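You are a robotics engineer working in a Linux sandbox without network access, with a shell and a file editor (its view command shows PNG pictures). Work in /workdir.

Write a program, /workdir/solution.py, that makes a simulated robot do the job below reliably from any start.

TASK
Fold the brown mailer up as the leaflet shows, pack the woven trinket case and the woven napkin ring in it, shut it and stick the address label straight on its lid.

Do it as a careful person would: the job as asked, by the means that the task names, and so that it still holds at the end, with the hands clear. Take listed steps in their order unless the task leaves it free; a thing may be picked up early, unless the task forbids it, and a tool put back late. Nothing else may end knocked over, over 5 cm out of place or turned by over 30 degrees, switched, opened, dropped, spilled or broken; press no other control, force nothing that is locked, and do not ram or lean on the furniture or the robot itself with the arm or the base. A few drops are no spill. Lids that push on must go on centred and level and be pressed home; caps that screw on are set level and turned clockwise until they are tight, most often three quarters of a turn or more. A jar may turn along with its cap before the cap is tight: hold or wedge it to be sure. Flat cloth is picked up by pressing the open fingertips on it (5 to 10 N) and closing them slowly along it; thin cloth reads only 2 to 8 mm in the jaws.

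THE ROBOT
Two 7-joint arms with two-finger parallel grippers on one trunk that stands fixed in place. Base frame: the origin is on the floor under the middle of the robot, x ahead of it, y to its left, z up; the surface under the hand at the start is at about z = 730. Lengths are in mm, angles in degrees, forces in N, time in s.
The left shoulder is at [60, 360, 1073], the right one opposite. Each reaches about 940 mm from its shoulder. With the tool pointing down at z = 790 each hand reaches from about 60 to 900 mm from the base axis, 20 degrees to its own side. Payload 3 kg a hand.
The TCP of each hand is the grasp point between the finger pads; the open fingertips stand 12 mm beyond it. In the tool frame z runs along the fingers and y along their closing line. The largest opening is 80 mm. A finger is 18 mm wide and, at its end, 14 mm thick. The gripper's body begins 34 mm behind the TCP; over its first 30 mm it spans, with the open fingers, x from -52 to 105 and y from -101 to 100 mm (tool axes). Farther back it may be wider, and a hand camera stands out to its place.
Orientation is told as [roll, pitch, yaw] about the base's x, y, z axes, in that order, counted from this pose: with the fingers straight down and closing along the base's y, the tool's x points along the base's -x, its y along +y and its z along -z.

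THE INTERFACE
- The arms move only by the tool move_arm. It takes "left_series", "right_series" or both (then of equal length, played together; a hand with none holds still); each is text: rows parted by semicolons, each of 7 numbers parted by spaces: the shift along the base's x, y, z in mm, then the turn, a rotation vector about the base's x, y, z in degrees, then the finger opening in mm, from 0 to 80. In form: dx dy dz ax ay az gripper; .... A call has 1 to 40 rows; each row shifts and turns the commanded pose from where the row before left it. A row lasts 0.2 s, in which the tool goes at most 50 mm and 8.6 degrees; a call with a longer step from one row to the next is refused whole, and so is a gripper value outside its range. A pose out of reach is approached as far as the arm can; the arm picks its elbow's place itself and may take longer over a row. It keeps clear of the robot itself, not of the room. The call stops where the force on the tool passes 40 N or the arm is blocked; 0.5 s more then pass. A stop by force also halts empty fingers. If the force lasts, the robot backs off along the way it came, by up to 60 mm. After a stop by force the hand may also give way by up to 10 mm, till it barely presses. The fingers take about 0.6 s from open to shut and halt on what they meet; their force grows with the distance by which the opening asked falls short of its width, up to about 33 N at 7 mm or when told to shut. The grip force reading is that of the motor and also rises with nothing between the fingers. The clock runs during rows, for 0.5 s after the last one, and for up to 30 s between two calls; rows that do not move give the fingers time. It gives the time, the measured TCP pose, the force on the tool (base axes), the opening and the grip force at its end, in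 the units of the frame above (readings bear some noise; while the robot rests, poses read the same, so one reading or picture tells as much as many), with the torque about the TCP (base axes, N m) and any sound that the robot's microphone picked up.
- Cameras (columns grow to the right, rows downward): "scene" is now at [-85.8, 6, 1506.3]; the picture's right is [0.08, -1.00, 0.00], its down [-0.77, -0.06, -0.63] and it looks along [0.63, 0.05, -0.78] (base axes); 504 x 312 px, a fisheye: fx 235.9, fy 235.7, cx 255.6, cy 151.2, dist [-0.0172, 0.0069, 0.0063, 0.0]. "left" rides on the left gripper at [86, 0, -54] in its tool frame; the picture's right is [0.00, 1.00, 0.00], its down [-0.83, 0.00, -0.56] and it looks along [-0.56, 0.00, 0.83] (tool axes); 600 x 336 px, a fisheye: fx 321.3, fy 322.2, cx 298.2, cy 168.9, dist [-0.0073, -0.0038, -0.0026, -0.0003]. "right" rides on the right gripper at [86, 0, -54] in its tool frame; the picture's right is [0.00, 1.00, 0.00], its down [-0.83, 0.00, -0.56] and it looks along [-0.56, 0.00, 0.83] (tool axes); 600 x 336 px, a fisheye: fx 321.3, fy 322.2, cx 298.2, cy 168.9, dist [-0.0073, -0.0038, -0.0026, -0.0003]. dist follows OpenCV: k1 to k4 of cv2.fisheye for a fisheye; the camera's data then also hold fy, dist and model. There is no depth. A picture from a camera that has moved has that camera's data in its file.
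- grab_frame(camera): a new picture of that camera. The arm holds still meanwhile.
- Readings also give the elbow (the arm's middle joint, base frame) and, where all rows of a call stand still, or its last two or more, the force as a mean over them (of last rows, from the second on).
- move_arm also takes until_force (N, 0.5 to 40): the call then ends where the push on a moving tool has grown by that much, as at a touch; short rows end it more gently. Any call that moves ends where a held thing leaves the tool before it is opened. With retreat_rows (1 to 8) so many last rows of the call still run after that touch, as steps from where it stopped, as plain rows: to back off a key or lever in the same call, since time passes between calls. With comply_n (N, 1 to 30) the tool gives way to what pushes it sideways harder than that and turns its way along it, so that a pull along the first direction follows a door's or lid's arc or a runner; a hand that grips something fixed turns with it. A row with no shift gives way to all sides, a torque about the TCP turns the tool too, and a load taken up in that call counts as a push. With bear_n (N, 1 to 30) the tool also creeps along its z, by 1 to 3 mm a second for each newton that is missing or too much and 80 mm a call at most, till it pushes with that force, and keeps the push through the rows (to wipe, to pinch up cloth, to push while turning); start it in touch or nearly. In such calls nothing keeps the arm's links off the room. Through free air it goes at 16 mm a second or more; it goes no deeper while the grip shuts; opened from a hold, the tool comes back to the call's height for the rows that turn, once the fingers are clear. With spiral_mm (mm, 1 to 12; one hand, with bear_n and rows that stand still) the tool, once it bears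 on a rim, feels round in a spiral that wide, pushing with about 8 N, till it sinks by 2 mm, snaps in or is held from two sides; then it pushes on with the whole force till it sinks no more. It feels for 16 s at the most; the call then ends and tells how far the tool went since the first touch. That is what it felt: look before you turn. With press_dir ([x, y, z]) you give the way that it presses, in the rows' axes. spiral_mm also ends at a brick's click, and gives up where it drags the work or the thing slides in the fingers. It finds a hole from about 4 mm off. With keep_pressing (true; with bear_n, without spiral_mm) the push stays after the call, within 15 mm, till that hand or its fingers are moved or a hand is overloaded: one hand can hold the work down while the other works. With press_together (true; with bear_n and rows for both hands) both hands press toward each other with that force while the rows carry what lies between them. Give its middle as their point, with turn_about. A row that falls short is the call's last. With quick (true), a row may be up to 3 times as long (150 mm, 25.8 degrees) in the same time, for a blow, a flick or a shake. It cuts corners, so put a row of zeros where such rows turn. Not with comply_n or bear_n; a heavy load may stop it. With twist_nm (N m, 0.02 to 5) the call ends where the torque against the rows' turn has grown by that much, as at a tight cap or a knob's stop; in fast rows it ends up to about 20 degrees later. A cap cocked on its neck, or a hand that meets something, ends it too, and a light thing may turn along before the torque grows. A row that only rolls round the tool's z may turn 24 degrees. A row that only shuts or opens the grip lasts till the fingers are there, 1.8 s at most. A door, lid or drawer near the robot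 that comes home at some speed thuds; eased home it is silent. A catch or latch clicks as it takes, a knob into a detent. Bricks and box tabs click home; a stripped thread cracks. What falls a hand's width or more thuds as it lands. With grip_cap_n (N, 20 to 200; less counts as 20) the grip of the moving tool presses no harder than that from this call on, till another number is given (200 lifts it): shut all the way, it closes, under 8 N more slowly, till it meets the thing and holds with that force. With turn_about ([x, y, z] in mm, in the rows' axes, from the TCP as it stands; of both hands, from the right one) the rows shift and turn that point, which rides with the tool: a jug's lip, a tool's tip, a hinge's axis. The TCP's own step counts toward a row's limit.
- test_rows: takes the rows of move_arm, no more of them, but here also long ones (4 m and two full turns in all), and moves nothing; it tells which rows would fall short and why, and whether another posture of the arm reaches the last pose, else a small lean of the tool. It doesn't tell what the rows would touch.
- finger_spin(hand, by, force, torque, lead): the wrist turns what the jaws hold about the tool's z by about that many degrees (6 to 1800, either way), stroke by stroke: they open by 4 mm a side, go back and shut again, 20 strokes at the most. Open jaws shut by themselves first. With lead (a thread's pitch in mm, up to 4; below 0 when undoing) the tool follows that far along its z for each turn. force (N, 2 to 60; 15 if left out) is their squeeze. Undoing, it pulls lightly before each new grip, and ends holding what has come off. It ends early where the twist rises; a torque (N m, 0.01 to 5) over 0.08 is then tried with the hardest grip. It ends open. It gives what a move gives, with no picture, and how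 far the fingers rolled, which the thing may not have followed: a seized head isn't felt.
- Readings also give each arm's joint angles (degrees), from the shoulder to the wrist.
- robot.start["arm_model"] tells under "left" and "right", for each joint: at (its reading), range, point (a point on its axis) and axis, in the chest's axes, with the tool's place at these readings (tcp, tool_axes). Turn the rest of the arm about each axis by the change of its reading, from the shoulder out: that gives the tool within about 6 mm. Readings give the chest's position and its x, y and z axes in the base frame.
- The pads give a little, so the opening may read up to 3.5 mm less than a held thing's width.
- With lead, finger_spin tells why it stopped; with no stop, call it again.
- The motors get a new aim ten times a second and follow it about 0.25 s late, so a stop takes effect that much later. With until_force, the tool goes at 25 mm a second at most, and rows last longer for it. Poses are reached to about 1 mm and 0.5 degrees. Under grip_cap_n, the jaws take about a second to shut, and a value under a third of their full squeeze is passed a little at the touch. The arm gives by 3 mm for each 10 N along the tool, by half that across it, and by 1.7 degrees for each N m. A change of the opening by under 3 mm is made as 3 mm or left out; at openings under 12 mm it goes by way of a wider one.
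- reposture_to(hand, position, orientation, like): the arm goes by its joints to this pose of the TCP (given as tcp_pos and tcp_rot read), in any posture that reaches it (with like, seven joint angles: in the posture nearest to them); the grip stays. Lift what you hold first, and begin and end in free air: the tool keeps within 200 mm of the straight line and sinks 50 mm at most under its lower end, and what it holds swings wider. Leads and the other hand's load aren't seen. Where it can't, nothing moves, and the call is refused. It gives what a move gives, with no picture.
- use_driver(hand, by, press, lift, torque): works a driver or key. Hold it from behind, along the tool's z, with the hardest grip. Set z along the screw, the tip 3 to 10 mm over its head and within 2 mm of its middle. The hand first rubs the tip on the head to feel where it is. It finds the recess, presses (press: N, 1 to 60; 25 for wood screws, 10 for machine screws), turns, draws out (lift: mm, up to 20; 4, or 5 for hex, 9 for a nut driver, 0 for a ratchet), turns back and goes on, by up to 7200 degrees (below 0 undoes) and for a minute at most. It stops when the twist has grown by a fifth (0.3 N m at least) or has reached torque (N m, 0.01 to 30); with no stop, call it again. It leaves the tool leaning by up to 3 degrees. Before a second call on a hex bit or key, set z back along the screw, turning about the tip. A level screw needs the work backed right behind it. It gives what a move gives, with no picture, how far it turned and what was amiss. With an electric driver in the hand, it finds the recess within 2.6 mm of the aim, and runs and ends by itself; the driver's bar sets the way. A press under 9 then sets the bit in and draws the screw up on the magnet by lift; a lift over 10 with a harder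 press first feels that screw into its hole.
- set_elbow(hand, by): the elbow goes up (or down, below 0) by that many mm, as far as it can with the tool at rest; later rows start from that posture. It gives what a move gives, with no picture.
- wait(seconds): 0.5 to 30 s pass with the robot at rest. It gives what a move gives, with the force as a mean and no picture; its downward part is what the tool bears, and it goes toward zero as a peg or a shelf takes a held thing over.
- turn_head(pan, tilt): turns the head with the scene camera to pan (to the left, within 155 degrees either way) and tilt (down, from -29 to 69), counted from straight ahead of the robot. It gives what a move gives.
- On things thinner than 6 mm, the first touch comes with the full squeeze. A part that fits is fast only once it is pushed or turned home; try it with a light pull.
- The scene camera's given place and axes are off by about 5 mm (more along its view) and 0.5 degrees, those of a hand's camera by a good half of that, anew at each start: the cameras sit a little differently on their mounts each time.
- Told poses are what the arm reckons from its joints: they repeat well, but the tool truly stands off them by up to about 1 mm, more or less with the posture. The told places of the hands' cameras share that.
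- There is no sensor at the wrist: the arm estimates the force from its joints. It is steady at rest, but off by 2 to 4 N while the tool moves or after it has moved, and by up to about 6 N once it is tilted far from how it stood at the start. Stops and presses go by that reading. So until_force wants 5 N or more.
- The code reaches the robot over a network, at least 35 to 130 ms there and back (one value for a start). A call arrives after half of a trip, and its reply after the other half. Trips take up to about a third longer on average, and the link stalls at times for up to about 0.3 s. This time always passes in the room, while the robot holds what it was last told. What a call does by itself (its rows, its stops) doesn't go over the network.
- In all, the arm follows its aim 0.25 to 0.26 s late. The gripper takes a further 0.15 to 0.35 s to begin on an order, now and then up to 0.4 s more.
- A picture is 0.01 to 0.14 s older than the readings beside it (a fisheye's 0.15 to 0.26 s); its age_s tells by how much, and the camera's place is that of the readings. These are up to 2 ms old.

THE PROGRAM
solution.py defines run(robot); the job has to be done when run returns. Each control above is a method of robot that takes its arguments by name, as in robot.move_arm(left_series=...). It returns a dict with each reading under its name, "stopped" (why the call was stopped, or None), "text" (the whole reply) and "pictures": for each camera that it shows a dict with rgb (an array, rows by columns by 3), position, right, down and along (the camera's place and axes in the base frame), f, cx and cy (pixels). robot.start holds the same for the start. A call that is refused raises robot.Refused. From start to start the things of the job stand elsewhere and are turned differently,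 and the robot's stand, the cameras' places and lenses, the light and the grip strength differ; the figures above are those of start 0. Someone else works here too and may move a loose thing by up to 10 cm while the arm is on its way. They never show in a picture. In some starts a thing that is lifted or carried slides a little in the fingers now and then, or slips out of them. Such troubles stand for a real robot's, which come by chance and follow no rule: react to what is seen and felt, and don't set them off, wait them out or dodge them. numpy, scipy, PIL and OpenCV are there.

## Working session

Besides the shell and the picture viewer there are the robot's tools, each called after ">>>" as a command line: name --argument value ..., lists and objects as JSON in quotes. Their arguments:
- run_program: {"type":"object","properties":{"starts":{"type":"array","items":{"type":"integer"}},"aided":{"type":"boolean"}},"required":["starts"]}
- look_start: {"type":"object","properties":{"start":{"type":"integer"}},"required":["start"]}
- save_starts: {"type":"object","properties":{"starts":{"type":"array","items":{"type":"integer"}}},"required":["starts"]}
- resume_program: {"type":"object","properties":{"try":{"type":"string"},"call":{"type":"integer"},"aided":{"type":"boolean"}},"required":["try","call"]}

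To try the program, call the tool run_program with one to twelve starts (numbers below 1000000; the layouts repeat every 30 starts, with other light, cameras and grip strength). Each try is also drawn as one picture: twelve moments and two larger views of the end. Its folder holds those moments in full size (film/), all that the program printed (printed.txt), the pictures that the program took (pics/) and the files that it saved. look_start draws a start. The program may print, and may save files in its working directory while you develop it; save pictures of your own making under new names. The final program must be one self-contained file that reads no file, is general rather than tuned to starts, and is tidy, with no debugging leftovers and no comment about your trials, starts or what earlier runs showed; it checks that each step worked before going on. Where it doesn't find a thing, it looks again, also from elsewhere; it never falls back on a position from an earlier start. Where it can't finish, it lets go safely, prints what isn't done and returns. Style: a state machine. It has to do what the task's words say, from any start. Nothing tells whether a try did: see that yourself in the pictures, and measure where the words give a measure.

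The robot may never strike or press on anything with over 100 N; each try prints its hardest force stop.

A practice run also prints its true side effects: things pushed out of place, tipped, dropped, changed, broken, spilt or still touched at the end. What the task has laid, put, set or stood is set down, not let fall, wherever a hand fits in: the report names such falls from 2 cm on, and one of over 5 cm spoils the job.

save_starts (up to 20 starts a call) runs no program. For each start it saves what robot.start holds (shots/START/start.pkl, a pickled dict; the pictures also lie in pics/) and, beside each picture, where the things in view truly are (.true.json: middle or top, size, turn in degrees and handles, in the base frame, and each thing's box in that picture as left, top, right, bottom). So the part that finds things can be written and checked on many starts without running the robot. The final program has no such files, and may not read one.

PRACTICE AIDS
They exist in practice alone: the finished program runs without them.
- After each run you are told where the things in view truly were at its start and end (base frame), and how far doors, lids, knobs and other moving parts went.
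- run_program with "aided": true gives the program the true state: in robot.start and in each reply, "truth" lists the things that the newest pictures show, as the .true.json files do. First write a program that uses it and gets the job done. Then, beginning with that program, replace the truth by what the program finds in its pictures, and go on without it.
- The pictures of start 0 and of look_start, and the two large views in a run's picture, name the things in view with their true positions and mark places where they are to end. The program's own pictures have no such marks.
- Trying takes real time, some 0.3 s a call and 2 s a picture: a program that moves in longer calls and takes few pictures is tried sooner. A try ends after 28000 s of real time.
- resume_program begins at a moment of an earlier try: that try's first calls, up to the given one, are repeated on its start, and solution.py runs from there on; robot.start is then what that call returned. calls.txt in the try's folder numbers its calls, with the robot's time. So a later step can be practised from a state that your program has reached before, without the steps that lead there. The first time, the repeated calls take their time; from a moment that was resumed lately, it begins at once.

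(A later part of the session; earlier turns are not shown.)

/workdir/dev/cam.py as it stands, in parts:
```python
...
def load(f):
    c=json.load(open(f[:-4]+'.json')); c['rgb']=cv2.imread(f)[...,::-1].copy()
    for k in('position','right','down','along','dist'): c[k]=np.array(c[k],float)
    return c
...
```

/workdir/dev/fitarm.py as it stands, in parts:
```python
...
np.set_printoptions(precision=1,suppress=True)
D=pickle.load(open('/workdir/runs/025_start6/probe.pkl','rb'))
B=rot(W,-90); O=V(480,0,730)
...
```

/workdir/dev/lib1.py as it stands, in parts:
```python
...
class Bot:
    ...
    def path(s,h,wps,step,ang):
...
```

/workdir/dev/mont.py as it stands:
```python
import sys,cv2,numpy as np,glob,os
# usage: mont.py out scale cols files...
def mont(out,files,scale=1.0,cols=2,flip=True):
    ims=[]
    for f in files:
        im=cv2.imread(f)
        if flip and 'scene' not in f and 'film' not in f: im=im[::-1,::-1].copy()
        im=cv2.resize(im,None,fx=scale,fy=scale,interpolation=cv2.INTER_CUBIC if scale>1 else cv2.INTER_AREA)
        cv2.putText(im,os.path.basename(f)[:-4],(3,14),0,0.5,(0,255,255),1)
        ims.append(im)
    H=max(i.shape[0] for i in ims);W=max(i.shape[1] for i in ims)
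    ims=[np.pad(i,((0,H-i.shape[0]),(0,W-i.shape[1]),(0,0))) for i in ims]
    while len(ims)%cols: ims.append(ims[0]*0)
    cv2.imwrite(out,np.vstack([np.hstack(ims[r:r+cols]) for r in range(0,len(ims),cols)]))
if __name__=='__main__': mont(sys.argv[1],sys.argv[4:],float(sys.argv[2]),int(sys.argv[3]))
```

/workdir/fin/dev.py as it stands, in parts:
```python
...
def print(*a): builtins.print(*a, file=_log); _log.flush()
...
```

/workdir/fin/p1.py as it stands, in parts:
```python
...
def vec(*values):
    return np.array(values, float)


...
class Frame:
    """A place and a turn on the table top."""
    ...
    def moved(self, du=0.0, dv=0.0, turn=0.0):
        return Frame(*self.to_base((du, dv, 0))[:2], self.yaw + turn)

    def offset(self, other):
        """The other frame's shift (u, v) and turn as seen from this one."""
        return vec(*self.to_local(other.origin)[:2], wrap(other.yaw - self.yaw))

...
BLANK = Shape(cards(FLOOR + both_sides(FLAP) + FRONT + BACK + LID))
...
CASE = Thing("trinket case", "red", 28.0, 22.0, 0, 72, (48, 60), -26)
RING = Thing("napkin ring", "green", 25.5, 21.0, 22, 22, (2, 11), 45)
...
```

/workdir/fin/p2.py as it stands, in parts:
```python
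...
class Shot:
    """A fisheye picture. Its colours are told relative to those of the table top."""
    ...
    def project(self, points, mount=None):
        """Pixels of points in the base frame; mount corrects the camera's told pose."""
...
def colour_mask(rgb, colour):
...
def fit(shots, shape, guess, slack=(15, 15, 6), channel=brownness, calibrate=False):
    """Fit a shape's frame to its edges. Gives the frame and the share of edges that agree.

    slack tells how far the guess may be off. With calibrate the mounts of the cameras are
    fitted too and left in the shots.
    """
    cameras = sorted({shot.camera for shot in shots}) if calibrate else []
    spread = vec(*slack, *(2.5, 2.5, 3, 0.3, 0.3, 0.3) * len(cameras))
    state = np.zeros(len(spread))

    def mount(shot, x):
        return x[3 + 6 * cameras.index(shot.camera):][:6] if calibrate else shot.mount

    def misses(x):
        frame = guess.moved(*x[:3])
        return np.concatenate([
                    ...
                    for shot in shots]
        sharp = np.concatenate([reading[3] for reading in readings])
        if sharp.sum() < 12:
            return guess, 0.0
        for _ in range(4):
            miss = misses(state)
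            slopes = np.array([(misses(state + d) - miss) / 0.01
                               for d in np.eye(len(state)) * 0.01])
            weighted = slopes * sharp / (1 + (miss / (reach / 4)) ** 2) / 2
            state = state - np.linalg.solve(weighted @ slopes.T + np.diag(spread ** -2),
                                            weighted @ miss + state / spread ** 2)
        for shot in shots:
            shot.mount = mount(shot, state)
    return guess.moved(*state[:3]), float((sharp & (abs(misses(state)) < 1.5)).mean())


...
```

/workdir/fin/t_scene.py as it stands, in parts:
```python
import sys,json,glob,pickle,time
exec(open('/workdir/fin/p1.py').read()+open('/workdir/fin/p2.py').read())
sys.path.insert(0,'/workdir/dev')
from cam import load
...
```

>>> run_program --starts '[0,4,13,24]' --aided true

```text
start 0: the program ran to its end; ended at 123 s after 76 calls; force stops 1, the hardest at 42 N; side effects: order box front is still touched; picture: runs/062_start0/film.png
truly, at the start (base frame, mm): brown mailer middle [410.0, -30.0, 731.0], turned -84.0 degrees; woven trinket case middle [421.0, 275.0, 741.0], turned -167.0 degrees; brown mailer inside top [414.0, -30.0, 733.0], turned -84.0 degrees; woven napkin ring middle [534.0, 216.0, 740.0], turned 26.0 degrees; address label middle [689.0, -242.0, 805.0], turned -92.0 degrees; label feeder middle [732.0, -243.0, 767.0], turned -92.0 degrees; brown mailer right lid wing middle [578.0, -116.0, 731.0], turned to 0.0 degrees (shut 90.0, open 0.0); brown mailer right back ear middle [499.0, -134.0, 731.0], turned to 0.0 degrees (shut 90.0, open 0.0); brown mailer right inner wall middle [429.0, -214.0, 731.0], turned to -0.0 degrees (shut 90.0, open 0.0); brown mailer right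 wall top middle [425.0, -183.0, 731.0], turned to -0.0 degrees (shut 90.0, open 0.0); brown mailer right outer wall middle [422.0, -152.0, 731.0], turned to -0.0 degrees (shut 90.0, open 0.0); brown mailer lid middle [567.0, -14.0, 731.0], turned to -0.0 degrees (shut 90.0, open 0.0); brown mailer tuck flap middle [642.0, -6.0, 731.0], turned to -0.0 degrees (shut 90.0, open 0.0); brown mailer back wall middle [489.0, -22.0, 731.0], turned to -0.0 degrees (shut 90.0, open 0.0); brown mailer right front ear middle [343.0, -150.0, 731.0], turned to -0.0 degrees (shut 90.0, open 0.0); brown mailer left lid wing middle [557.0, 88.0, 731.0], turned to 0.0 degrees (shut 90.0, open 0.0)
truly, at the end (base frame, mm): brown mailer middle [421.0, -30.0, 732.0], turned -89.0 degrees; brown mailer inside top [425.0, -30.0, 733.0], turned -89.0 degrees; address label middle [689.0, -242.0, 805.0], turned -92.0 degrees; brown mailer left front ear middle [366.0, 82.0, 758.0], turned to 0.0 degrees (shut 90.0, open 0.0); brown mailer front wall middle [367.0, -31.0, 760.0], turned to 85.4 degrees (shut 90.0, open 0.0); brown mailer left outer wall middle [420.0, 92.0, 732.0], turned to 0.7 degrees (shut 90.0, open 0.0); brown mailer left wall top middle [419.0, 124.0, 732.0], turned to 0.0 degrees (shut 90.0, open 0.0); brown mailer left back ear middle [480.0, 83.0, 757.0], turned to 0.2 degrees (shut 90.0, open 0.0); brown mailer left inner wall middle [419.0, 155.0, 733.0], turned to 0.0 degrees (shut 90.0, open 0.0); brown mailer back wall middle [482.0, -29.0, 759.0], turned to 70.5 degrees (shut 90.0, open 0.0); brown mailer left lid wing middle [507.0, 74.0, 833.0], turned to 0.2 degrees (shut 90.0, open 0.0); brown mailer lid middle [508.0, -29.0, 832.0], turned to 0.2 degrees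 (shut 90.0, open 0.0); brown mailer right front ear middle [369.0, -143.0, 759.0], turned to 0.3 degrees (shut 90.0, open 0.0); brown mailer right lid wing middle [509.0, -132.0, 833.0], turned to 0.6 degrees (shut 90.0, open 0.0); brown mailer right outer wall middle [422.0, -152.0, 732.0], turned to 0.1 degrees (shut 90.0, open 0.0); brown mailer right inner wall middle [423.0, -215.0, 732.0], turned to 0.0 degrees (shut 90.0, open 0.0)
truly, parts that move: brown mailer right lid wing turns from 90 (shut) to 0 (open) degrees: 0 at the start, 0 to 0.6 on the way, 0.6 at the end; brown mailer right back ear turns from 90 (shut) to 0 (open) degrees: 0 at the start, 0 to 0.4 on the way, 0.4 at the end; brown mailer right inner wall turns from 90 (shut) to 0 (open) degrees: -0 at the start, -0 to -0 on the way, 0 at the end; brown mailer right wall top turns from 90 (shut) to 0 (open) degrees: -0 at the start, -0 to 0.1 on the way, 0.1 at the end; brown mailer right outer wall turns from 90 (shut) to 0 (open) degrees: -0 at the start, -0 to 0.3 on the way, 0.1 at the end; brown mailer lid turns from 90 (shut) to 0 (open) degrees: -0 at the start, -0 to 5.3 on the way, 0.2 at the end; brown mailer tuck flap turns from 90 (shut) to 0 (open) degrees: -0 at the start, -0 to -0 on the way, 0 at the end; brown mailer back wall turns from 90 (shut) to 0 (open) degrees: -0 at the start, -0 to 138.6 on the way, 70.5 at the end

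start 4: the program ran to its end; ended at 116 s after 62 calls; force stops 0; side effects: order box front is still touched; picture: runs/062_start4/film.png
truly, at the start (base frame, mm): brown mailer middle [397.0, -54.0, 731.0], turned -93.0 degrees; woven trinket case middle [322.0, 227.0, 741.0], turned 58.0 degrees; brown mailer inside top [401.0, -54.0, 733.0], turned -93.0 degrees; woven napkin ring middle [515.0, 232.0, 740.0], turned -118.0 degrees; address label middle [387.0, -434.0, 805.0], turned -101.0 degrees; brown mailer right back ear middle [470.0, -170.0, 731.0], turned to 0.0 degrees (shut 90.0, open 0.0); brown mailer right inner wall middle [389.0, -238.0, 731.0], turned to -0.0 degrees (shut 90.0, open 0.0); label feeder middle [429.0, -442.0, 767.0], turned -101.0 degrees; brown mailer left inner wall middle [406.0, 131.0, 731.0], turned to -0.0 degrees (shut 90.0, open 0.0); brown mailer right wall top middle [390.0, -207.0, 731.0], turned to -0.0 degrees (shut 90.0, open 0.0); brown mailer right lid wing middle [551.0, -164.0, 731.0], turned to 0.0 degrees (shut 90.0, open 0.0); brown mailer left lid wing middle [561.0, 41.0, 731.0], turned to 0.0 degrees (shut 90.0, open 0.0); brown mailer left back ear middle [481.0, 55.0, 731.0], turned to 0.0 degrees (shut 90.0, open 0.0); brown mailer right outer wall middle [391.0, -176.0, 731.0], turned to -0.0 degrees (shut 90.0, open 0.0); brown mailer left wall top middle [404.0, 100.0, 731.0], turned to -0.0 degrees (shut 90.0, open 0.0); brown mailer left outer wall middle [403.0, 68.0, 731.0], turned to -0.0 degrees (shut 90.0, open 0.0)
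truly, at the end (base frame, mm): brown mailer middle [510.0, 29.0, 732.0], turned -90.0 degrees; brown mailer inside top [514.0, 29.0, 733.0], turned -90.0 degrees; woven napkin ring middle [641.0, 299.0, 740.0], turned -103.0 degrees; brown mailer left front ear middle [457.0, 142.0, 758.0], turned to 0.0 degrees (shut 90.0, open 0.0); brown mailer right wall top middle [510.0, -125.0, 732.0], turned to 0.0 degrees (shut 90.0, open 0.0); brown mailer right inner wall middle [510.0, -156.0, 732.0], turned to 0.0 degrees (shut 90.0, open 0.0); brown mailer right outer wall middle [510.0, -93.0, 732.0], turned to 0.2 degrees (shut 90.0, open 0.0); brown mailer front wall middle [457.0, 29.0, 760.0], turned to 85.7 degrees (shut 90.0, open 0.0); brown mailer right back ear middle [551.0, -72.0, 763.0], turned to 60.1 degrees (shut 90.0, open 0.0); brown mailer left outer wall middle [510.0, 151.0, 732.0], turned to 0.8 degrees (shut 90.0, open 0.0); brown mailer right front ear middle [456.0, -83.0, 759.0], turned to 0.0 degrees (shut 90.0, open 0.0); brown mailer left wall top middle [510.0, 183.0, 732.0], turned to 0.1 degrees (shut 90.0, open 0.0); brown mailer right lid wing middle [592.0, -73.0, 834.0], turned to -0.2 degrees (shut 90.0, open 0.0); brown mailer left back ear middle [570.0, 142.0, 757.0], turned to 0.1 degrees (shut 90.0, open 0.0); brown mailer back wall middle [570.0, 29.0, 759.0], turned to 73.1 degrees (shut 90.0, open 0.0); brown mailer left inner wall middle [510.0, 214.0, 733.0], turned to 0.0 degrees (shut 90.0, open 0.0)
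truly, parts that move: brown mailer right back ear turns from 90 (shut) to 0 (open) degrees: 0 at the start, 0 to 116.5 on the way, 60.1 at the end; brown mailer right inner wall turns from 90 (shut) to 0 (open) degrees: -0 at the start, -0 to -0 on the way, 0 at the end; brown mailer left inner wall turns from 90 (shut) to 0 (open) degrees: -0 at the start, -0 to -0 on the way, 0 at the end; brown mailer right wall top turns from 90 (shut) to 0 (open) degrees: -0 at the start, -0 to -0 on the way, 0 at the end; brown mailer right lid wing turns from 90 (shut) to 0 (open) degrees: 0 at the start, -0.2 to 0.7 on the way, -0.2 at the end; brown mailer left lid wing turns from 90 (shut) to 0 (open) degrees: 0 at the start, 0 to 0.3 on the way, 0.3 at the end; brown mailer left back ear turns from 90 (shut) to 0 (open) degrees: 0 at the start, -1.2 to 0.2 on the way, 0.1 at the end; brown mailer right outer wall turns from 90 (shut) to 0 (open) degrees: -0 at the start, -0 to 0.2 on the way, 0.2 at the end

start 13: the program ran to its end; ended at 120 s after 64 calls; force stops 1, the hardest at 43 N; side effects: order box front is still touched; picture: runs/062_start13/film.png
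truly, at the start (base frame, mm): brown mailer middle [552.0, 26.0, 731.0], turned 3.0 degrees; woven trinket case middle [578.0, 342.0, 741.0], turned -22.0 degrees; brown mailer inside top [552.0, 30.0, 733.0], turned 3.0 degrees; woven napkin ring middle [394.0, 310.0, 740.0], turned -106.0 degrees; address label middle [665.0, -166.0, 805.0], turned -93.0 degrees; brown mailer tuck flap middle [538.0, 259.0, 731.0], turned to -0.0 degrees (shut 90.0, open 0.0); brown mailer lid middle [542.0, 184.0, 731.0], turned to -0.0 degrees (shut 90.0, open 0.0); brown mailer left lid wing middle [440.0, 178.0, 731.0], turned to 0.0 degrees (shut 90.0, open 0.0); brown mailer right lid wing middle [645.0, 191.0, 731.0], turned to 0.0 degrees (shut 90.0, open 0.0); brown mailer front wall middle [557.0, -54.0, 731.0], turned to 0.0 degrees (shut 90.0, open 0.0); brown mailer back wall middle [547.0, 106.0, 731.0], turned to -0.0 degrees (shut 90.0, open 0.0); label feeder middle [708.0, -168.0, 767.0], turned -93.0 degrees; brown mailer left front ear middle [444.0, -59.0, 731.0], turned to -0.0 degrees (shut 90.0, open 0.0); brown mailer right front ear middle [669.0, -46.0, 731.0], turned to -0.0 degrees (shut 90.0, open 0.0); brown mailer left back ear middle [435.0, 97.0, 731.0], turned to 0.0 degrees (shut 90.0, open 0.0); brown mailer right back ear middle [659.0, 111.0, 731.0], turned to 0.0 degrees (shut 90.0, open 0.0)
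truly, at the end (base frame, mm): brown mailer middle [421.0, 31.0, 732.0], turned -91.0 degrees; brown mailer inside top [425.0, 31.0, 733.0], turned -91.0 degrees; address label middle [665.0, -166.0, 805.0], turned -93.0 degrees; brown mailer left front ear middle [369.0, 143.0, 759.0], turned to 0.0 degrees (shut 90.0, open 0.0); brown mailer front wall middle [368.0, 31.0, 760.0], turned to 85.9 degrees (shut 90.0, open 0.0); brown mailer left outer wall middle [422.0, 153.0, 732.0], turned to 0.7 degrees (shut 90.0, open 0.0); brown mailer left wall top middle [423.0, 184.0, 732.0], turned to 0.0 degrees (shut 90.0, open 0.0); brown mailer left back ear middle [483.0, 142.0, 757.0], turned to 0.1 degrees (shut 90.0, open 0.0); brown mailer left inner wall middle [423.0, 215.0, 733.0], turned to 0.0 degrees (shut 90.0, open 0.0); brown mailer back wall middle [483.0, 30.0, 759.0], turned to 70.4 degrees (shut 90.0, open 0.0); brown mailer left lid wing middle [510.0, 133.0, 833.0], turned to 0.2 degrees (shut 90.0, open 0.0); brown mailer lid middle [509.0, 30.0, 832.0], turned to 0.3 degrees (shut 90.0, open 0.0); brown mailer right front ear middle [367.0, -81.0, 759.0], turned to 1.0 degrees (shut 90.0, open 0.0); brown mailer right outer wall middle [420.0, -91.0, 732.0], turned to 0.1 degrees (shut 90.0, open 0.0); brown mailer right lid wing middle [508.0, -73.0, 833.0], turned to 0.6 degrees (shut 90.0, open 0.0); brown mailer right back ear middle [481.0, -82.0, 757.0], turned to -0.0 degrees (shut 90.0, open 0.0)
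truly, parts that move: brown mailer tuck flap turns from 90 (shut) to 0 (open) degrees: -0 at the start, -0 to -0 on the way, 0 at the end; brown mailer lid turns from 90 (shut) to 0 (open) degrees: -0 at the start, -0 to 4.9 on the way, 0.3 at the end; brown mailer left lid wing turns from 90 (shut) to 0 (open) degrees: 0 at the start, 0 to 0.2 on the way, 0.2 at the end; brown mailer right lid wing turns from 90 (shut) to 0 (open) degrees: 0 at the start, 0 to 0.6 on the way, 0.6 at the end; brown mailer front wall turns from 90 (shut) to 0 (open) degrees: 0 at the start, 0 to 89.2 on the way, 85.9 at the end; brown mailer back wall turns from 90 (shut) to 0 (open) degrees: -0 at the start, -0 to 138.6 on the way, 70.4 at the end; brown mailer left front ear turns from 90 (shut) to 0 (open) degrees: -0 at the start, -0 to -0 on the way, 0 at the end; brown mailer right front ear turns from 90 (shut) to 0 (open) degrees: -0 at the start, -0 to 1 on the way, 1 at the end

start 24: the program ran to its end; ended at 105 s after 65 calls; force stops 0; side effects: order box front is still touched; picture: runs/062_start24/film.png
truly, at the start (base frame, mm): brown mailer middle [601.0, -61.0, 731.0], turned -72.0 degrees; woven trinket case middle [659.0, 304.0, 741.0], turned 60.0 degrees; brown mailer inside top [605.0, -60.0, 733.0], turned -72.0 degrees; woven napkin ring middle [707.0, 210.0, 740.0], turned 35.0 degrees; address label middle [755.0, -342.0, 805.0], turned -61.0 degrees; brown mailer right front ear middle [562.0, -193.0, 731.0], turned to -0.0 degrees (shut 90.0, open 0.0); brown mailer front wall middle [526.0, -86.0, 731.0], turned to 0.0 degrees (shut 90.0, open 0.0); brown mailer left inner wall middle [543.0, 114.0, 731.0], turned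 to -0.0 degrees (shut 90.0, open 0.0); brown mailer right outer wall middle [640.0, -177.0, 731.0], turned to -0.0 degrees (shut 90.0, open 0.0); brown mailer right wall top middle [650.0, -207.0, 731.0], turned to -0.0 degrees (shut 90.0, open 0.0); brown mailer right inner wall middle [660.0, -237.0, 731.0], turned to -0.0 degrees (shut 90.0, open 0.0); brown mailer left wall top middle [553.0, 85.0, 731.0], turned to -0.0 degrees (shut 90.0, open 0.0); brown mailer left back ear middle [640.0, 70.0, 731.0], turned to 0.0 degrees (shut 90.0, open 0.0); brown mailer left lid wing middle [720.0, 86.0, 731.0], turned to 0.0 degrees (shut 90.0, open 0.0); brown mailer left outer wall middle [563.0, 55.0, 731.0], turned to -0.0 degrees (shut 90.0, open 0.0); brown mailer right back ear middle [711.0, -143.0, 731.0], turned to 0.0 degrees (shut 90.0, open 0.0)
truly, at the end (base frame, mm): brown mailer middle [643.0, -55.0, 774.0], turned -84.0 degrees; brown mailer inside top [642.0, -55.0, 770.0], turned -84.0 degrees; address label middle [755.0, -342.0, 805.0], turned -61.0 degrees; brown mailer left front ear middle [677.0, 61.0, 838.0], turned to 0.0 degrees (shut 90.0, open 0.0); brown mailer front wall middle [689.0, -51.0, 839.0], turned to 0.4 degrees (shut 90.0, open 0.0); brown mailer left outer wall middle [631.0, 66.0, 774.0], turned to -0.3 degrees (shut 90.0, open 0.0); brown mailer left wall top middle [628.0, 98.0, 774.0], turned to 0.0 degrees (shut 90.0, open 0.0); brown mailer left lid wing middle [710.0, 55.0, 732.0], turned to 0.1 degrees (shut 90.0, open 0.0); brown mailer left back ear middle [630.0, 56.0, 732.0], turned to 0.5 degrees (shut 90.0, open 0.0); brown mailer lid middle [720.0, -47.0, 732.0], turned to 0.6 degrees (shut 90.0, open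 0.0); brown mailer left inner wall middle [624.0, 129.0, 774.0], turned to 0.0 degrees (shut 90.0, open 0.0); brown mailer back wall middle [642.0, -55.0, 732.0], turned to 124.7 degrees (shut 90.0, open 0.0); brown mailer tuck flap middle [795.0, -40.0, 732.0], turned to -0.0 degrees (shut 90.0, open 0.0); brown mailer right front ear middle [700.0, -162.0, 838.0], turned to 0.0 degrees (shut 90.0, open 0.0); brown mailer right inner wall middle [662.0, -239.0, 774.0], turned to -0.0 degrees (shut 90.0, open 0.0); brown mailer right wall top middle [659.0, -208.0, 774.0], turned to 0.7 degrees (shut 90.0, open 0.0)
truly, parts that move: brown mailer right front ear turns from 90 (shut) to 0 (open) degrees: -0 at the start, -0 to -0 on the way, 0 at the end; brown mailer front wall turns from 90 (shut) to 0 (open) degrees: 0 at the start, 0 to 5.1 on the way, 0.4 at the end; brown mailer left inner wall turns from 90 (shut) to 0 (open) degrees: -0 at the start, -0 to -0 on the way, 0 at the end; brown mailer right outer wall turns from 90 (shut) to 0 (open) degrees: -0 at the start, -0 to 0.2 on the way, 0.2 at the end; brown mailer right wall top turns from 90 (shut) to 0 (open) degrees: -0 at the start, -0 to 0.7 on the way, 0.7 at the end; brown mailer right inner wall turns from 90 (shut) to 0 (open) degrees: -0 at the start, -0 to -0 on the way, -0 at the end; brown mailer left wall top turns from 90 (shut) to 0 (open) degrees: -0 at the start, -0 to -0 on the way, 0 at the end; brown mailer left back ear turns from 90 (shut) to 0 (open) degrees: 0 at the start, 0 to 0.5 on the way, 0.5 at the end
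```

```bash
cd /workdir/fin; ./L 062_start0 100 200
```

```text
20:30:41
#### 062_start0
== survey call 0 t0 cpu0 [  6   4  -1 117   0  59   4] [  9   5   6 124  -1  51  15]
1 t3 rest l[-441,520,277] g79.9 F[1,1,0] r[440,520,278] g79.9 F[0,1,2] | label[689,-242,805,-92,0] mailer[410,-30,731,-84,0] feeder[732,-243,767,-92,0] ring[534,216,740,26,0] case[421,275,741,-167,0]
2 t8 rest l[-441,520,278] g79.9 F[0,1,-1] J[[-114,33,109,136,-36,61,-73],[1,-10,-10,138,-2,52,-98]] | 
3 t12 rest r[440,520,278] g79.9 F[1,-1,1] J[[-114,33,109,136,-36,61,-73],[-114,33,109,136,-36,62,-73]] | 
   fit 6 BLANK ['scene'] q0.99 [417.7 -28.6 -84. ] moved [-0.6 -2.1 -0. ] err [-0.6  7.8 -0. ]
   thing 6 trinket case [430.9 281.1] err [9.9 6.1]
   thing 6 napkin ring [543.7 220.5] err [9.7 4.5]
   fit 6 LABEL ['scene'] q1.00 [ 701.3 -242.   -91.5] moved [-2.  -3.7 -1.5] err [-0.4 12.3  0.5]
== calibrate call 6 t14 cpu1 [-114   33  109  136  -36   61  -73] [-114   33  109  136  -36   62  -73]
7 t18 calibrate l[-137,588,234] g79.9 F[-1,0,-1] r[182,587,234] g79.9 F[2,-1,0] | 
11 t25 calibrate l[-138,429,234] g79.9 F[1,1,0] r[182,429,234] g79.9 F[0,0,1] | 
   fit 14 BLANK ['left', 'right', 'left', 'right'] q0.84 [409.1 -30.7 -83.6] moved [ 1.2 -8.8  0.4] err [ 0.6 -0.9  0.4] [ 1.7  0.  -0.3  0.2  0.3 -0.6] [ 0.1  3.3 -1.6  0.   0.4 -0.4]
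== make_room call 14 t26 cpu2 [-98  19 128 147 -20  47  46] [-108   22  133  150  -23   48   43]
15 t30 pick l[1,-1,101] g72.0 F[1,1,2] | 
   thing 17 trinket case [421.2 275.3] err [0.2 0.3]
18 t32 pick l[0,-1,33] g72.0 F[1,1,0] | 
19 t34 feel_down l[1,-1,9] g72.0 F[0,0,1] | 
20 t36 pick l[0,-1,9] g53.3 F[0,1,1] | 
21 t37 carry l[0,-1,40] g53.3 F[1,1,-2] | case[421,275,772,-167,0]
22 t38 carry l[1,-1,41] g53.3 F[0,3,0] | case[395,279,772,-167,0]
23 t38 carry l[1,-1,24] g53.3 F[0,2,0] | case[395,279,756,-167,0]
24 t40 feel_down l[0,-1,9] g53.3 F[-1,1,1] | case[395,280,741,-167,0] !! touch
25 t42 set_down l[0,-1,9] g60.5 F[-1,1,1] | 
26 t43 let_up l[0,0,33] g60.5 F[0,2,-1] | 
27 t44 set_down l[0,-1,93] g60.5 F[0,2,-1] | 
28 t47 pick l[-22,0,101] g22.3 F[0,1,0] | 
   thing 30 napkin ring [535.2 216. ] err [1.2 0. ]
31 t49 pick l[-21,0,32] g22.3 F[1,1,2] | 
32 t51 feel_down l[-22,0,10] g22.3 F[0,1,-1] | 
33 t52 pick l[-22,0,10] g5.0 F[0,1,-1] | 
34 t53 carry l[-22,0,40] g5.0 F[-1,0,-2] | ring[535,216,770,27,0]
35 t55 carry l[-22,-1,40] g5.0 F[0,1,0] | ring[615,280,771,27,0]
36 t55 carry l[-22,-1,25] g5.0 F[0,1,1] | ring[615,279,755,27,0]
37 t57 feel_down l[-22,0,10] g5.0 F[-1,2,0] | ring[615,279,741,27,0] !! touch
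38 t58 set_down l[-22,0,10] g13.3 F[0,2,0] | 
39 t60 let_up l[-22,-1,33] g13.3 F[-1,2,-1] | 
40 t61 set_down l[-22,-1,93] g13.3 F[0,2,2] | 
== bring_to_brink call 40 t61 cpu2 [-41  34  46 123 -41  39  34] [-108   23  133  150  -23   48   43]
41 t64 bring_to_ l[-137,470,151] g0.0 F[-2,3,1] r[199,346,150] g0.0 F[0,0,1] | 
   fit 44 BLANK ['left', 'right'] q0.78 [409.3 -30.4 -83.3] moved [-0.3  0.2  0.3] err [ 0.3 -0.7  0.7]
45 t72 bring_to_ l[-127,536,150] g0.0 F[-1,1,-1] r[186,382,150] g0.0 F[1,-1,-1] | mailer[450,-30,732,-88,0]
   fit 48 BLANK ['left', 'right'] q0.72 [449.3 -30.4 -87.1] moved [  0.4 -10.2   2.9] err [ 0.4 -0.7  0.9]
== bring_to_brink call 48 t73 cpu3 [-42  35  69 128 -46  48 -33] [-25 -19  60 161  31  32 -84]
49 t75 bring_to_ l[-132,520,150] g0.0 F[0,-1,2] r[186,535,150] g0.0 F[1,-3,0] | 
   fit 52 BLANK ['left', 'right'] q0.73 [448.9 -30.8 -87.3] moved [ 0.3 -0.5 -0.1] err [ 0.8 -1.1  0.7]
53 t82 bring_to_ l[-127,494,150] g0.0 F[1,1,0] r[186,493,151] g0.0 F[-1,1,1] | mailer[418,-30,732,-90,0]
   fit 56 BLANK ['left', 'right'] q0.75 [417.7 -30.3 -89.5] moved [0.3 1.2 0.5] err [ 0.3 -0.3  0.5]
== raise_walls call 56 t83 cpu3 [-48  32  74 136 -45  45 -30] [-44   9  64 144 -16  32 -57]
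57 t87 raise_wal l[-68,-70,90] g79.9 F[1,1,1] r[37,92,98] g0.0 F[0,-2,2] | 
   fit 60 BLANK ['left', 'right'] q0.80 [416.9 -28.7 -89.6] moved [-1.6 -0.8 -0.1] err [-1.3 -1.1  0.4]
61 t89 raise_wal l[-68,-75,1] g79.9 F[-1,1,-1] r[37,92,15] g0.0 F[-1,0,2] | 
62 t90 raise_wal r[37,92,9] g0.0 F[-2,-1,3] |  !! touch
63 t92 bear r[37,92,7] g0.0 F[5,0,17] | 
64 t94 raise_wal l[-67,-65,0] g79.9 F[-1,-1,0] |  !! touch
65 t98 raise_wal l[-69,53,154] g79.9 F[0,-2,-1] | mailer[456,-29,781,-91,73] back=73 front=5
66 t100 raise_wal l[-69,51,131] g79.9 F[-1,2,0] | 
67 t101 raise_wal l[-69,51,132] g2.9 F[-1,0,2] | mailer[469,-29,783,-91,88] back=88 front=2
68 t103 let_up r[35,103,20] g0.0 F[0,-3,0] | 
69 t106 raise_wal r[260,19,190] g0.0 F[-3,0,0] | mailer[472,-29,783,-90,87]
70 t109 raise_wal l[-70,156,84] g2.9 F[-2,5,12] | mailer[510,-28,767,-90,144] back=138 lid=5
71 t115 raise_wal l[-70,156,84] g2.9 F[-1,4,11] | 
72 t121 raise_wal l[-69,-51,29] g2.9 F[-5,0,10] | mailer[419,-30,731,-90,0] back=70 front=89 lid=0
73 t122 raise_wal l[-68,-51,29] g2.9 F[0,0,2] J[[-10,34,40,142,-83,14,15],[-117,27,117,158,-16,35,-74]] | front=85 !! stopped in row 1 (left hand): the force on the tool passed its limit at 42 N (the 
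TROUBLE raise_walls stopped in row 1 (left hand): the force on the tool passed its limit at 42 N (the readings are from after the stop); the commanded pose is now the measured one
END t122 label[689,-242,805,-92,0] mailer[421,-30,732,-89,0] back=70 front=85 feeder[732,-243,767,-92,0] ring[615,279,740,27,0] case[395,280,741,-167,0]
```

```bash
cd /workdir/runs; for s in 4 13 24; do echo "### $s"; grep -E "fit|thing|==|!! [^t]|TROUBLE" 062_start$s/log.txt | cut -c1-330; done
```

```text
### 4
== survey call 0 t0 cpu1 [  9  -2   4 131   0  51  14] [  6 -17   6 141   2  56  10]
   fit 6 BLANK ['scene'] q0.97 [410.  -47.  -92.7] moved [-0.9 -2.7  0.3] err [-7.7 12.6  0.3]
   thing 6 trinket case [336.  237.9] err [14.  10.9]
   thing 6 napkin ring [530.8 242.4] err [15.8 10.4]
   fit 6 LABEL ['scene'] q1.00 [ 398.3 -432.  -101.4] moved [ 1.  -4.7  0.6] err [-4.1 10.7 -0.4]
== calibrate call 6 t15 cpu1 [-114   33  109  136  -36   61  -73] [-114   34  109  136  -36   62  -72]
   fit 14 BLANK ['left', 'right', 'left', 'right'] q0.81 [397.7 -51.7 -92.9] moved [  5.2 -12.   -0.2] err [-2.4  0.6  0.1] [ 1.6  4.   2.6 -0.  -0.  -0. ] [-1.6  1.8 -0.2  0.1 -0.1  0.2]
== make_room call 14 t27 cpu2 [-91  16 125 144 -18  46  47] [-113   24  134  152  -23   49   40]
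   thing 17 napkin ring [519.3 233.7] err [4.3 1.7]
== bring_to_brink call 27 t46 cpu3 [-128  -40  131  118   45   43  -26] [-112   24  134  152  -24   49   40]
   fit 31 BLANK ['left', 'right'] q0.70 [398.1 -52.5 -93.1] moved [ 0.8  0.4 -0.2] err [-1.6  1.  -0.1]
   fit 35 BLANK ['left', 'right'] q0.74 [326.2 -45.9 -90.1] moved [ 0.9  3.7 -0.1] err [-1.1  1.2 -0.1]
== raise_walls call 35 t58 cpu3 [-45 -16  85 151  30  34 -76] [-91  22 109 158 -39  35 -38]
   fit 39 BLANK ['left', 'right'] q0.59 [326.8 -45.6 -89.9] moved [-0.3  0.6  0.2] err [-1.4  1.8  0.1]
== right_ears call 53 t102 cpu3 [ -89  -42  130  136   87   34 -120] [-133   50  120  173  -39   46  -61]
   fit 56 R1 ['right'] q0.67 [510.7  29.2 -90.4] moved [ 0.8  0.7 -0.4] err [-0.2  1.7 -0.4]
59 t116 fold_ears r[163,21,33] g0.0 F[1,-1,0] J[[-88,-42,130,136,88,33,-121],[-102,-41,134,130,88,29,-55]] | RbackEar=60 !! right hand out of reach, approached as far as the arm can: row 14 (row 14: the arm would meet the other arm; short by 1.0 mm and 7.0 degrees)
TROUBLE right_ears out of reach, approached as far as the arm can: row 14 (row 14: the arm would meet the other arm; short by 1.0 mm and 7.0
### 13
== survey call 0 t0 cpu1 [  1  -5   1 140   0  45   2] [ 24   0   4 119   0  60  28]
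   fit 6 BLANK ['scene'] q0.98 [561.5  27.9   3.4] moved [-4.2  0.6  0.4] err [9.6 1.4 0.4]
   thing 6 trinket case [591.4 345.1] err [13.4  3.1]
   thing 6 napkin ring [404.5 309.8] err [10.5 -0.2]
   fit 6 LABEL ['scene'] q1.00 [ 670.9 -163.4  -92.3] moved [-0.6 -4.1 -2.3] err [-2.9  5.8  0.7]
== calibrate call 6 t15 cpu2 [-114   33  109  136  -36   62  -73] [-114   33  109  136  -36   61  -73]
   fit 14 BLANK ['left', 'right', 'left', 'right'] q0.83 [551.6  25.7   3.2] moved [-10.   -1.6  -0.2] err [-0.4 -0.3  0.2] [ 1.1  0.8 -1.8  0.3 -0.1  0.4] [ 2.   0.3 -3.2 -0.1 -0.2  0.1]
== make_room call 14 t28 cpu2 [-115   25  130  151  -26   48   36] [-36 -11  73 138  15  47  26]
   thing 17 napkin ring [398.7 310.4] err [4.7 0.4]
== bring_to_brink call 27 t47 cpu3 [-88  -4  79 165  15  16 -24] [-36 -12  72 138  15  47  26]
   fit 31 BLANK ['left', 'right'] q0.78 [551.9  25.7   3.5] moved [0.3 0.  0.2] err [-0.1 -0.3  0.5]
   fit 36 BLANK ['left', 'right'] q0.75 [464.8  23.8 -92.1] moved [ 6.2  3.3 -2.1] err [ 0.2 -0.2 -0.1]
== bring_to_brink call 36 t66 cpu4 [ -88  -32  109  133   45   45 -101] [-56  16  98 149 -52  52 -38]
   fit 40 BLANK ['left', 'right'] q0.78 [465.   25.  -92.1] moved [-1.2  0.2  0.1] err [-1.  -0.  -0.1]
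   fit 44 BLANK ['left', 'right'] q0.81 [419.8  29.6 -90.6] moved [ 0.4  1.3 -0.6] err [-0.6 -0.2 -0.6]
== raise_walls call 44 t78 cpu4 [-78 -27 102 141  42  41 -98] [-37  17  63 139 -26  36  31]
   fit 48 BLANK ['left', 'right'] q0.66 [420.1  28.9 -90.7] moved [ 0.7  0.4 -0.1] err [ 0.1  0.1 -0.7]
61 t120 raise_wal l[-68,-52,28] g2.5 F[1,-1,2] J[[-78,-33,131,147,94,26,-122],[-97,42,102,156,-43,40,-46]] | front=86 !! stopped in row 1 (left hand): the force on the tool passed its limit at 43 N (the readings are from after the stop); the commanded pose is now the measured one
TROUBLE raise_walls stopped in row 1 (left hand): the force on the tool passed its limit at 43 N (the readings are from after the stop); the commanded pose is now the measured one
### 24
== survey call 0 t0 cpu0 [  5   8   4 123  -1  49  10] [ 10 -11   6 144   2  47  15]
   fit 6 BLANK ['scene'] q0.99 [605.5 -57.4 -71.4] moved [-1.2 -4.2 -0.4] err [-2.1  5.4  0.6]
   thing 6 trinket case [666.2 310. ] err [7.2 6. ]
   thing 6 napkin ring [711.5 214.5] err [4.5 4.5]
   fit 6 LABEL ['scene'] q0.98 [ 758.2 -336.8  -57.5] moved [ 0.1 -1.1 -3.5] err [-3.   5.3  3.5]
== calibrate call 6 t15 cpu1 [-114   33  109  136  -36   61  -73] [-115   33  109  136  -36   61  -73]
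   fit 14 BLANK ['left', 'right', 'left', 'right'] q0.89 [601.6 -60.7 -71.1] moved [ 1.9 -4.7  0.3] err [-0.1  0.7  0.9] [ 2.3 -1.3 -0.3  0.1  0.3 -0.6] [ 0.3 -2.5  0.4 -0.  -0.  -0.4]
== make_room call 14 t28 cpu2 [-31  12  58 125 -14  50  36] [-48   5  66 132  -6  47  22]
   thing 17 trinket case [659.8 304.6] err [0.8 0.6]
   thing 30 napkin ring [708.1 210.8] err [1.1 0.8]
== bring_to_brink call 40 t65 cpu2 [-35  41  34 104 -32  45  16] [-47   4  66 132  -6  47  22]
   fit 44 BLANK ['left', 'right'] q0.77 [601.1 -61.2 -71.1] moved [ 0.3 -0.7  0. ] err [ 0.2 -0.   0.9]
   fit 48 BLANK ['left', 'right'] q0.83 [561.8 -65.8 -84.1] moved [ 5.8 15.3  5.9] err [-0.2 -0.2  0.9]
== raise_walls call 48 t77 cpu3 [-25  42  56 108 -44  54 -38] [-26  37  53 110 -55  71 -36]
   fit 52 BLANK ['left', 'right'] q0.76 [561.5 -64.7 -84.1] moved [-1.1 -0.2 -0. ] err [-1.3 -0.4  0.9]
62 t105 raise_wal l[-69,127,109] g2.7 F[1,3,5] J[[8,83,52,27,-23,103,-51],[-71,42,75,123,-34,51,-73]] | mailer[644,-55,774,-84,125] back=125 !! left hand out of reach, approached as far as the arm can: row 8 (row 8: the arm is stretched; short by 11.0 mm and 4.0 degrees)
TROUBLE raise_walls out of reach, approached as far as the arm can: row 8 (row 8: the arm is stretched; short by 11.0 mm and 4.0
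```

```bash
cd /workdir/fin; ls ../runs/062_start0/pics | grep png | tr '\n' ' '; cat > t_cal.py <<'E'
import sys,json,glob,os
src=open('/workdir/fin/p1.py').read()+open('/workdir/fin/p2.py').read()
sys.path.insert(0,'/workdir/dev')
from cam import load
LOC={'brown mailer':(0,0),'right inner wall':(185.3,0),'left inner wall':(-185.3,0),'right outer wall':(122,0),'left outer wall':(-122,0),'tuck flap':(0,233.2),'lid':(0,158.3),'back wall':(0,80),'front wall':(0,-80),'right wall top':(153.7,0),'left wall top':(-153.7,0)}
def precise(n):
    T={}
    for f in glob.glob(f'/workdir/shots/{n%30}/pics/*.true.json'):
        for t in json.load(open(f))['things']: T[t['name'].replace('brown mailer ','')]=t
    P=np.array([complex(*LOC[k]) for k in LOC if k in T]); Q=np.array([complex(*T[k]['centre'][:2]) for k in LOC if k in T])
    r=((Q-Q.mean())*np.conj(P-P.mean())).sum(); r/=abs(r); o=Q.mean()-r*P.mean()
    return Frame(o.real,o.imag,np.degrees(np.angle(r)))
for name,rep in (('now',[]),('tight',[('2.5, 2.5, 3, 0.3, 0.3, 0.3','2, 2, 2, 0.15, 0.15, 0.15')]),('tight/8',[('2.5, 2.5, 3, 0.3, 0.3, 0.3','2, 2, 2, 0.15, 0.15, 0.15'),('** 2) / 2\n','** 2) / 8\n')]),('/30',[('2.5, 2.5, 3, 0.3, 0.3, 0.3','2, 2, 2, 0.15, 0.15, 0.15'),('** 2) / 2\n','** 2) / 30\n')])):
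    s=src
    for a,b in rep: assert a in s; s=s.replace(a,b)
    exec(s); np.set_printoptions(precision=1,suppress=True,linewidth=200); print(name)
    for d in sys.argv[1:]:
        n=int(d.split('start')[1]); t=precise(n)
        fs=sorted(f for f in glob.glob(d+'/pics/*.png') if 'scene' not in f and not os.path.basename(f).startswith('000'))[:4]
        sh=[Shot(f.split('_')[-1][:-4],load(f)) for f in fs]
        single=[t.offset(fit([x],BLANK,t)[0]) for x in sh] if name=='now' else []
        fr,q=fit(sh,BLANK,t.moved(3,4,0.5),calibrate=True); print(n,'%.2f'%q,t.offset(fr),sh[0].mount,sh[1].mount,*single)
E
python3 t_cal.py ../runs/062_start*
```

```text
000_left.png 000_right.png 000_scene.png 008_scene.png 012_left.png 013_right.png 017_left.png 018_right.png 022_left.png 038_left.png 054_left.png 055_right.png 059_left.png 060_right.png 063_left.png 064_right.png 068_left.png 069_right.png 073_left.png 074_right.png 093_scene.png 094_left.png 095_right.png now
0 0.85 [ 0.6 -0.6  0.5] [ 1.7 -0.  -0.4  0.2  0.3 -0.7] [ 0.1  3.3 -1.6  0.1  0.4 -0.4] [-4.5 -4.5 -0.1] [-0.9  3.5 -0.2] [ 1.5 -1.8 -0.2] [ 4.  -2.6 -0. ]
13 0.83 [-0.4 -0.3 -0.3] [ 1.   0.8 -1.8  0.3 -0.1  0.4] [ 2.   0.3 -3.2 -0.1 -0.2  0.1] [-0.2  2.3  0. ] [-1.  -0.3 -0.1] [3.  0.6 0.2] [-1.2 -1.3 -0.1]
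24 0.89 [-0.3  0.2  0.5] [ 2.3 -1.2 -0.3  0.1  0.4 -0.6] [ 0.2 -2.7  0.4 -0.   0.  -0.4] [-6.5 -2.2 -0.2] [-1.4 -1.2 -0. ] [ 2.9 -1.5 -0.2] [0.5 3.6 0.1]
4 0.81 [-2.3  0.5 -0.2] [ 1.1  3.8  2.8 -0.1  0.  -0. ] [-2.1  1.9 -0.3  0.1 -0.1  0.2] [-4.3  5.5 -0.2] [ 1.4  1.9 -0.3] [-1.4 -4.6 -0.2] [-1.1 -1.7 -0.2]
tight
0 0.84 [ 0.3 -0.7  0.4] [ 2.3 -0.  -0.1  0.2  0.2 -0.5] [ 0.8  2.8 -2.  -0.   0.3 -0.3]
13 0.83 [-0.3 -0.3 -0.2] [ 0.7  0.4 -1.8  0.2 -0.1  0.3] [ 1.7  0.3 -3.3 -0.  -0.2  0.1]
24 0.88 [-0.4  0.2  0.4] [ 2.6 -1.4 -0.2  0.   0.3 -0.5] [ 0.  -2.7  0.4 -0.   0.  -0.4]
4 0.82 [-2.1  0.4 -0.2] [ 1.4  3.7  2.5 -0.1  0.  -0. ] [-2.   1.7 -0.1  0.  -0.1  0.2]
tight/8
0 0.79 [-0.1 -0.8  0.2] [ 2.2 -0.4 -0.   0.1  0.1 -0.4] [ 1.2  2.2 -2.3 -0.1  0.2 -0.2]
13 0.81 [-0.1 -0.3 -0.1] [ 0.4 -0.2 -1.5  0.1 -0.   0.2] [ 1.   0.5 -3.1 -0.  -0.1  0. ]
24 0.87 [-0.7 -0.1  0.3] [ 3.  -1.3 -0.   0.   0.2 -0.4] [-0.2 -2.6  0.1  0.   0.  -0.3]
4 0.80 [-1.9  0.2 -0.2] [ 1.1  3.2  1.9 -0.1  0.1 -0. ] [-1.8  1.3 -0.  -0.  -0.1  0.1]
/30
0 0.72 [-0.1 -0.9 -0. ] [ 1.6 -0.3 -0.4  0.   0.1 -0.1] [ 1.5  1.7 -1.5 -0.1  0.1 -0.1]
13 0.80 [ 0.2 -0.3 -0. ] [ 0.3 -0.5 -1.1  0.   0.   0.1] [ 0.6  0.5 -2.2 -0.  -0.   0. ]
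24 0.82 [-0.9 -0.3  0.1] [ 3.1 -1.1  0.2  0.   0.1 -0.1] [-0.3 -2.2 -0.1  0.1 -0.  -0.1]
4 0.77 [-1.2 -0.2 -0.2] [ 1.   2.9  0.8 -0.1  0.1 -0. ] [-1.   1.   0.2 -0.  -0.1  0. ]
```

```bash
cd /workdir/fin; python3 - <<'E'
s=open('t_cal.py').read()
s=s.replace("fr,q=fit(sh,BLANK,t.moved(3,4,0.5),calibrate=True); print(n,'%.2f'%q,t.offset(fr),sh[0].mount,sh[1].mount,*single)",
"o=[fit(sh[i::2],BLANK,t.moved(3,4,0.5),calibrate=True) for i in(0,1)]; print(n,*['%.2f %s %s'%(q,t.offset(fr),sh[i].mount) for i,(fr,q) in enumerate(o)])")
open('t_cal.py','w').write(s)
E
python3 t_cal.py ../runs/062_start*; python3 ../dev/mont.py ../pics/a.png 1 2 ../runs/062_start4/pics/01[2378]_*.png
```

```text
now
0 0.90 [-1.4 -2.1  0.1] [ 3.4 -0.9  0.5  0.1 -0.  -0.2] 0.88 [ 0.6  0.8 -0.1] [ 1.4  2.5 -1.1 -0.   0.1  0. ]
13 0.82 [1.5 1.5 0.2] [ 0.7 -0.8  0.   0.1  0.  -0. ] 0.94 [-1.1 -0.5 -0. ] [ 1.2 -0.  -3.  -0.1 -0.1 -0.1]
24 0.91 [-1.5 -1.1  0. ] [ 3.9 -1.5 -0.2  0.   0.1 -0.2] 0.89 [-0.2  1.   0.2] [ 1.1 -2.9  0.6 -0.1 -0.2 -0.2]
4 0.90 [-2.8  0.5 -0.1] [ 1.2  2.8  3.3 -0.2  0.  -0. ] 0.93 [ 0.3  0.1 -0.3] [-1.   0.3  1.6 -0.1 -0.1  0. ]
tight
0 0.90 [-1.6 -2.4 -0. ] [ 3.5 -0.9  0.5  0.1 -0.1 -0.1] 0.89 [ 0.6  0.9 -0.1] [ 1.6  2.6 -1.  -0.   0.1  0. ]
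13 0.82 [1.4 1.5 0.1] [ 0.8 -0.9  0.   0.1  0.  -0. ] 0.94 [-1.  -0.5 -0.1] [ 1.2  0.1 -3.  -0.1 -0.1 -0.1]
24 0.91 [-1.8 -1.4 -0.1] [ 4.3 -1.5 -0.2  0.   0.  -0.1] 0.89 [-0.2  1.1  0.1] [ 1.1 -2.7  0.6 -0.  -0.2 -0.1]
4 0.89 [-2.9  0.4 -0.2] [ 1.2  3.1  3.3 -0.1  0.  -0. ] 0.93 [ 0.3  0.  -0.2] [-1.   0.6  1.5 -0.1 -0.  -0. ]
tight/8
0 0.91 [-1.7 -2.5 -0.1] [ 2.9 -0.9  0.4  0.1 -0.  -0.1] 0.88 [ 0.7  0.9 -0.1] [ 1.7  2.3 -0.9 -0.1  0.1  0. ]
13 0.83 [1.4 1.5 0.1] [ 0.8 -0.9  0.   0.   0.  -0. ] 0.94 [-0.9 -0.6 -0.1] [ 0.9  0.3 -2.8 -0.  -0.1 -0.1]
24 0.90 [-1.8 -1.4 -0.1] [ 3.9 -1.4 -0.2  0.   0.1 -0.1] 0.88 [-0.3  1.3  0.1] [ 0.6 -2.3  0.6  0.  -0.1 -0.1]
4 0.91 [-2.9  0.3 -0.2] [ 1.1  3.1  2.8 -0.1  0.  -0. ] 0.92 [ 0.3  0.  -0.2] [-0.9  0.9  1.4 -0.1 -0.  -0. ]
/30
0 0.90 [-1.7 -2.6 -0.1] [ 2.2 -0.9  0.3  0.   0.  -0. ] 0.89 [ 0.8  0.8 -0.1] [ 1.6  2.1 -0.7 -0.1  0.1  0. ]
13 0.83 [1.5 1.5 0.2] [ 0.7 -0.9  0.   0.   0.  -0. ] 0.92 [-0.8 -0.6 -0.1] [ 0.6  0.4 -2.2 -0.  -0.  -0. ]
24 0.90 [-1.9 -1.5 -0.1] [ 3.3 -1.3 -0.2  0.1  0.1 -0. ] 0.87 [-0.4  1.4  0. ] [ 0.1 -1.9  0.4  0.1 -0.  -0. ]
4 0.82 [-2.7 -0.1 -0.2] [ 0.9  2.8  1.7 -0.1  0.   0. ] 0.92 [ 0.3 -0.  -0.2] [-0.9  0.9  1.1 -0.  -0.  -0. ]
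```

View /workdir/pics/a.png

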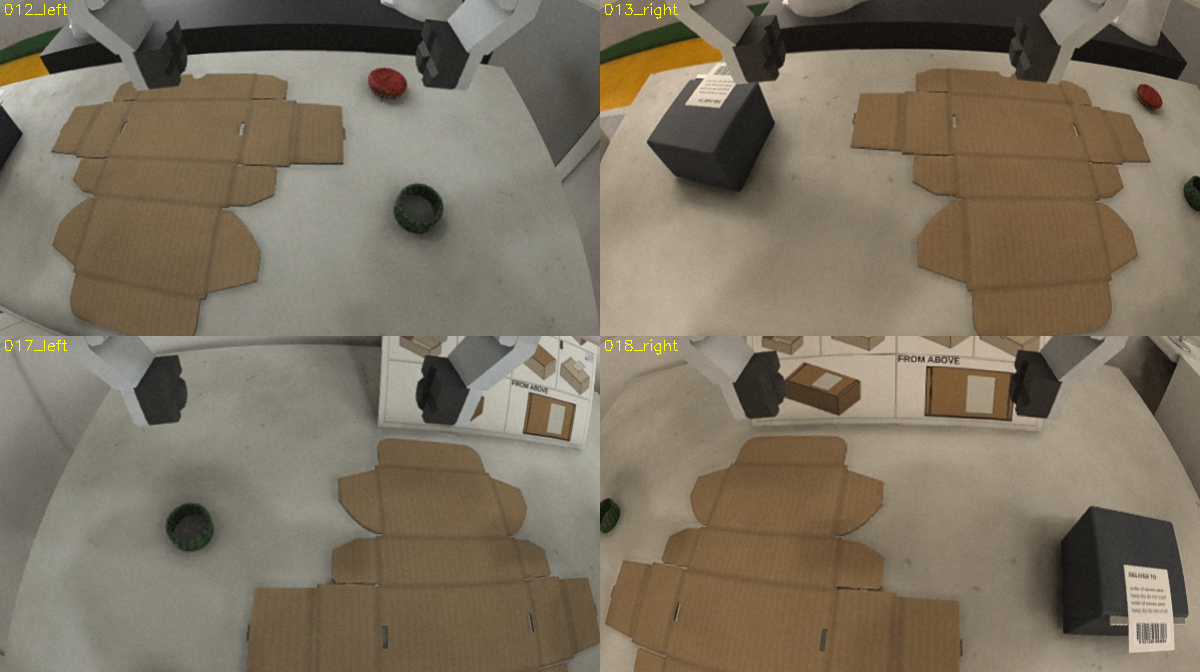

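```bash
cd /workdir/fin; cat > t_thing.py <<'E'
import sys,json,glob,os
exec(open('/workdir/fin/p1.py').read()+open('/workdir/fin/p2.py').read())
sys.path.insert(0,'/workdir/dev')
from cam import load
out=[]
for f,th,p in (('062_start4/pics/022_left',RING,(515,232)),('062_start13/pics/022_left',RING,(394,310)),('062_start0/pics/038_left',RING,(534,216)),('062_start0/pics/022_left',CASE,(421,275)),('062_start24/pics/022_left',CASE,(659,304))):
    s=Shot('left',load('/workdir/runs/'+f+'.png')); c=s.project(vec(*p,741)).astype(int)
    m=colour_mask(s.rgb,th.colour)
    cut=lambda a:cv2.resize(a[max(0,c[1]-65):max(0,c[1]-65)+130,c[0]-65:c[0]+65],None,fx=2,fy=2)
    out.append(np.vstack([cut(np.clip(s.rgb[...,::-1]*190,0,255).astype(np.uint8)),cut(np.dstack([m]*3).astype(np.uint8)*255)]))
cv2.imwrite('/workdir/pics/a.png',np.hstack(out))
E
python3 t_thing.py
```

```text
(no output)
```

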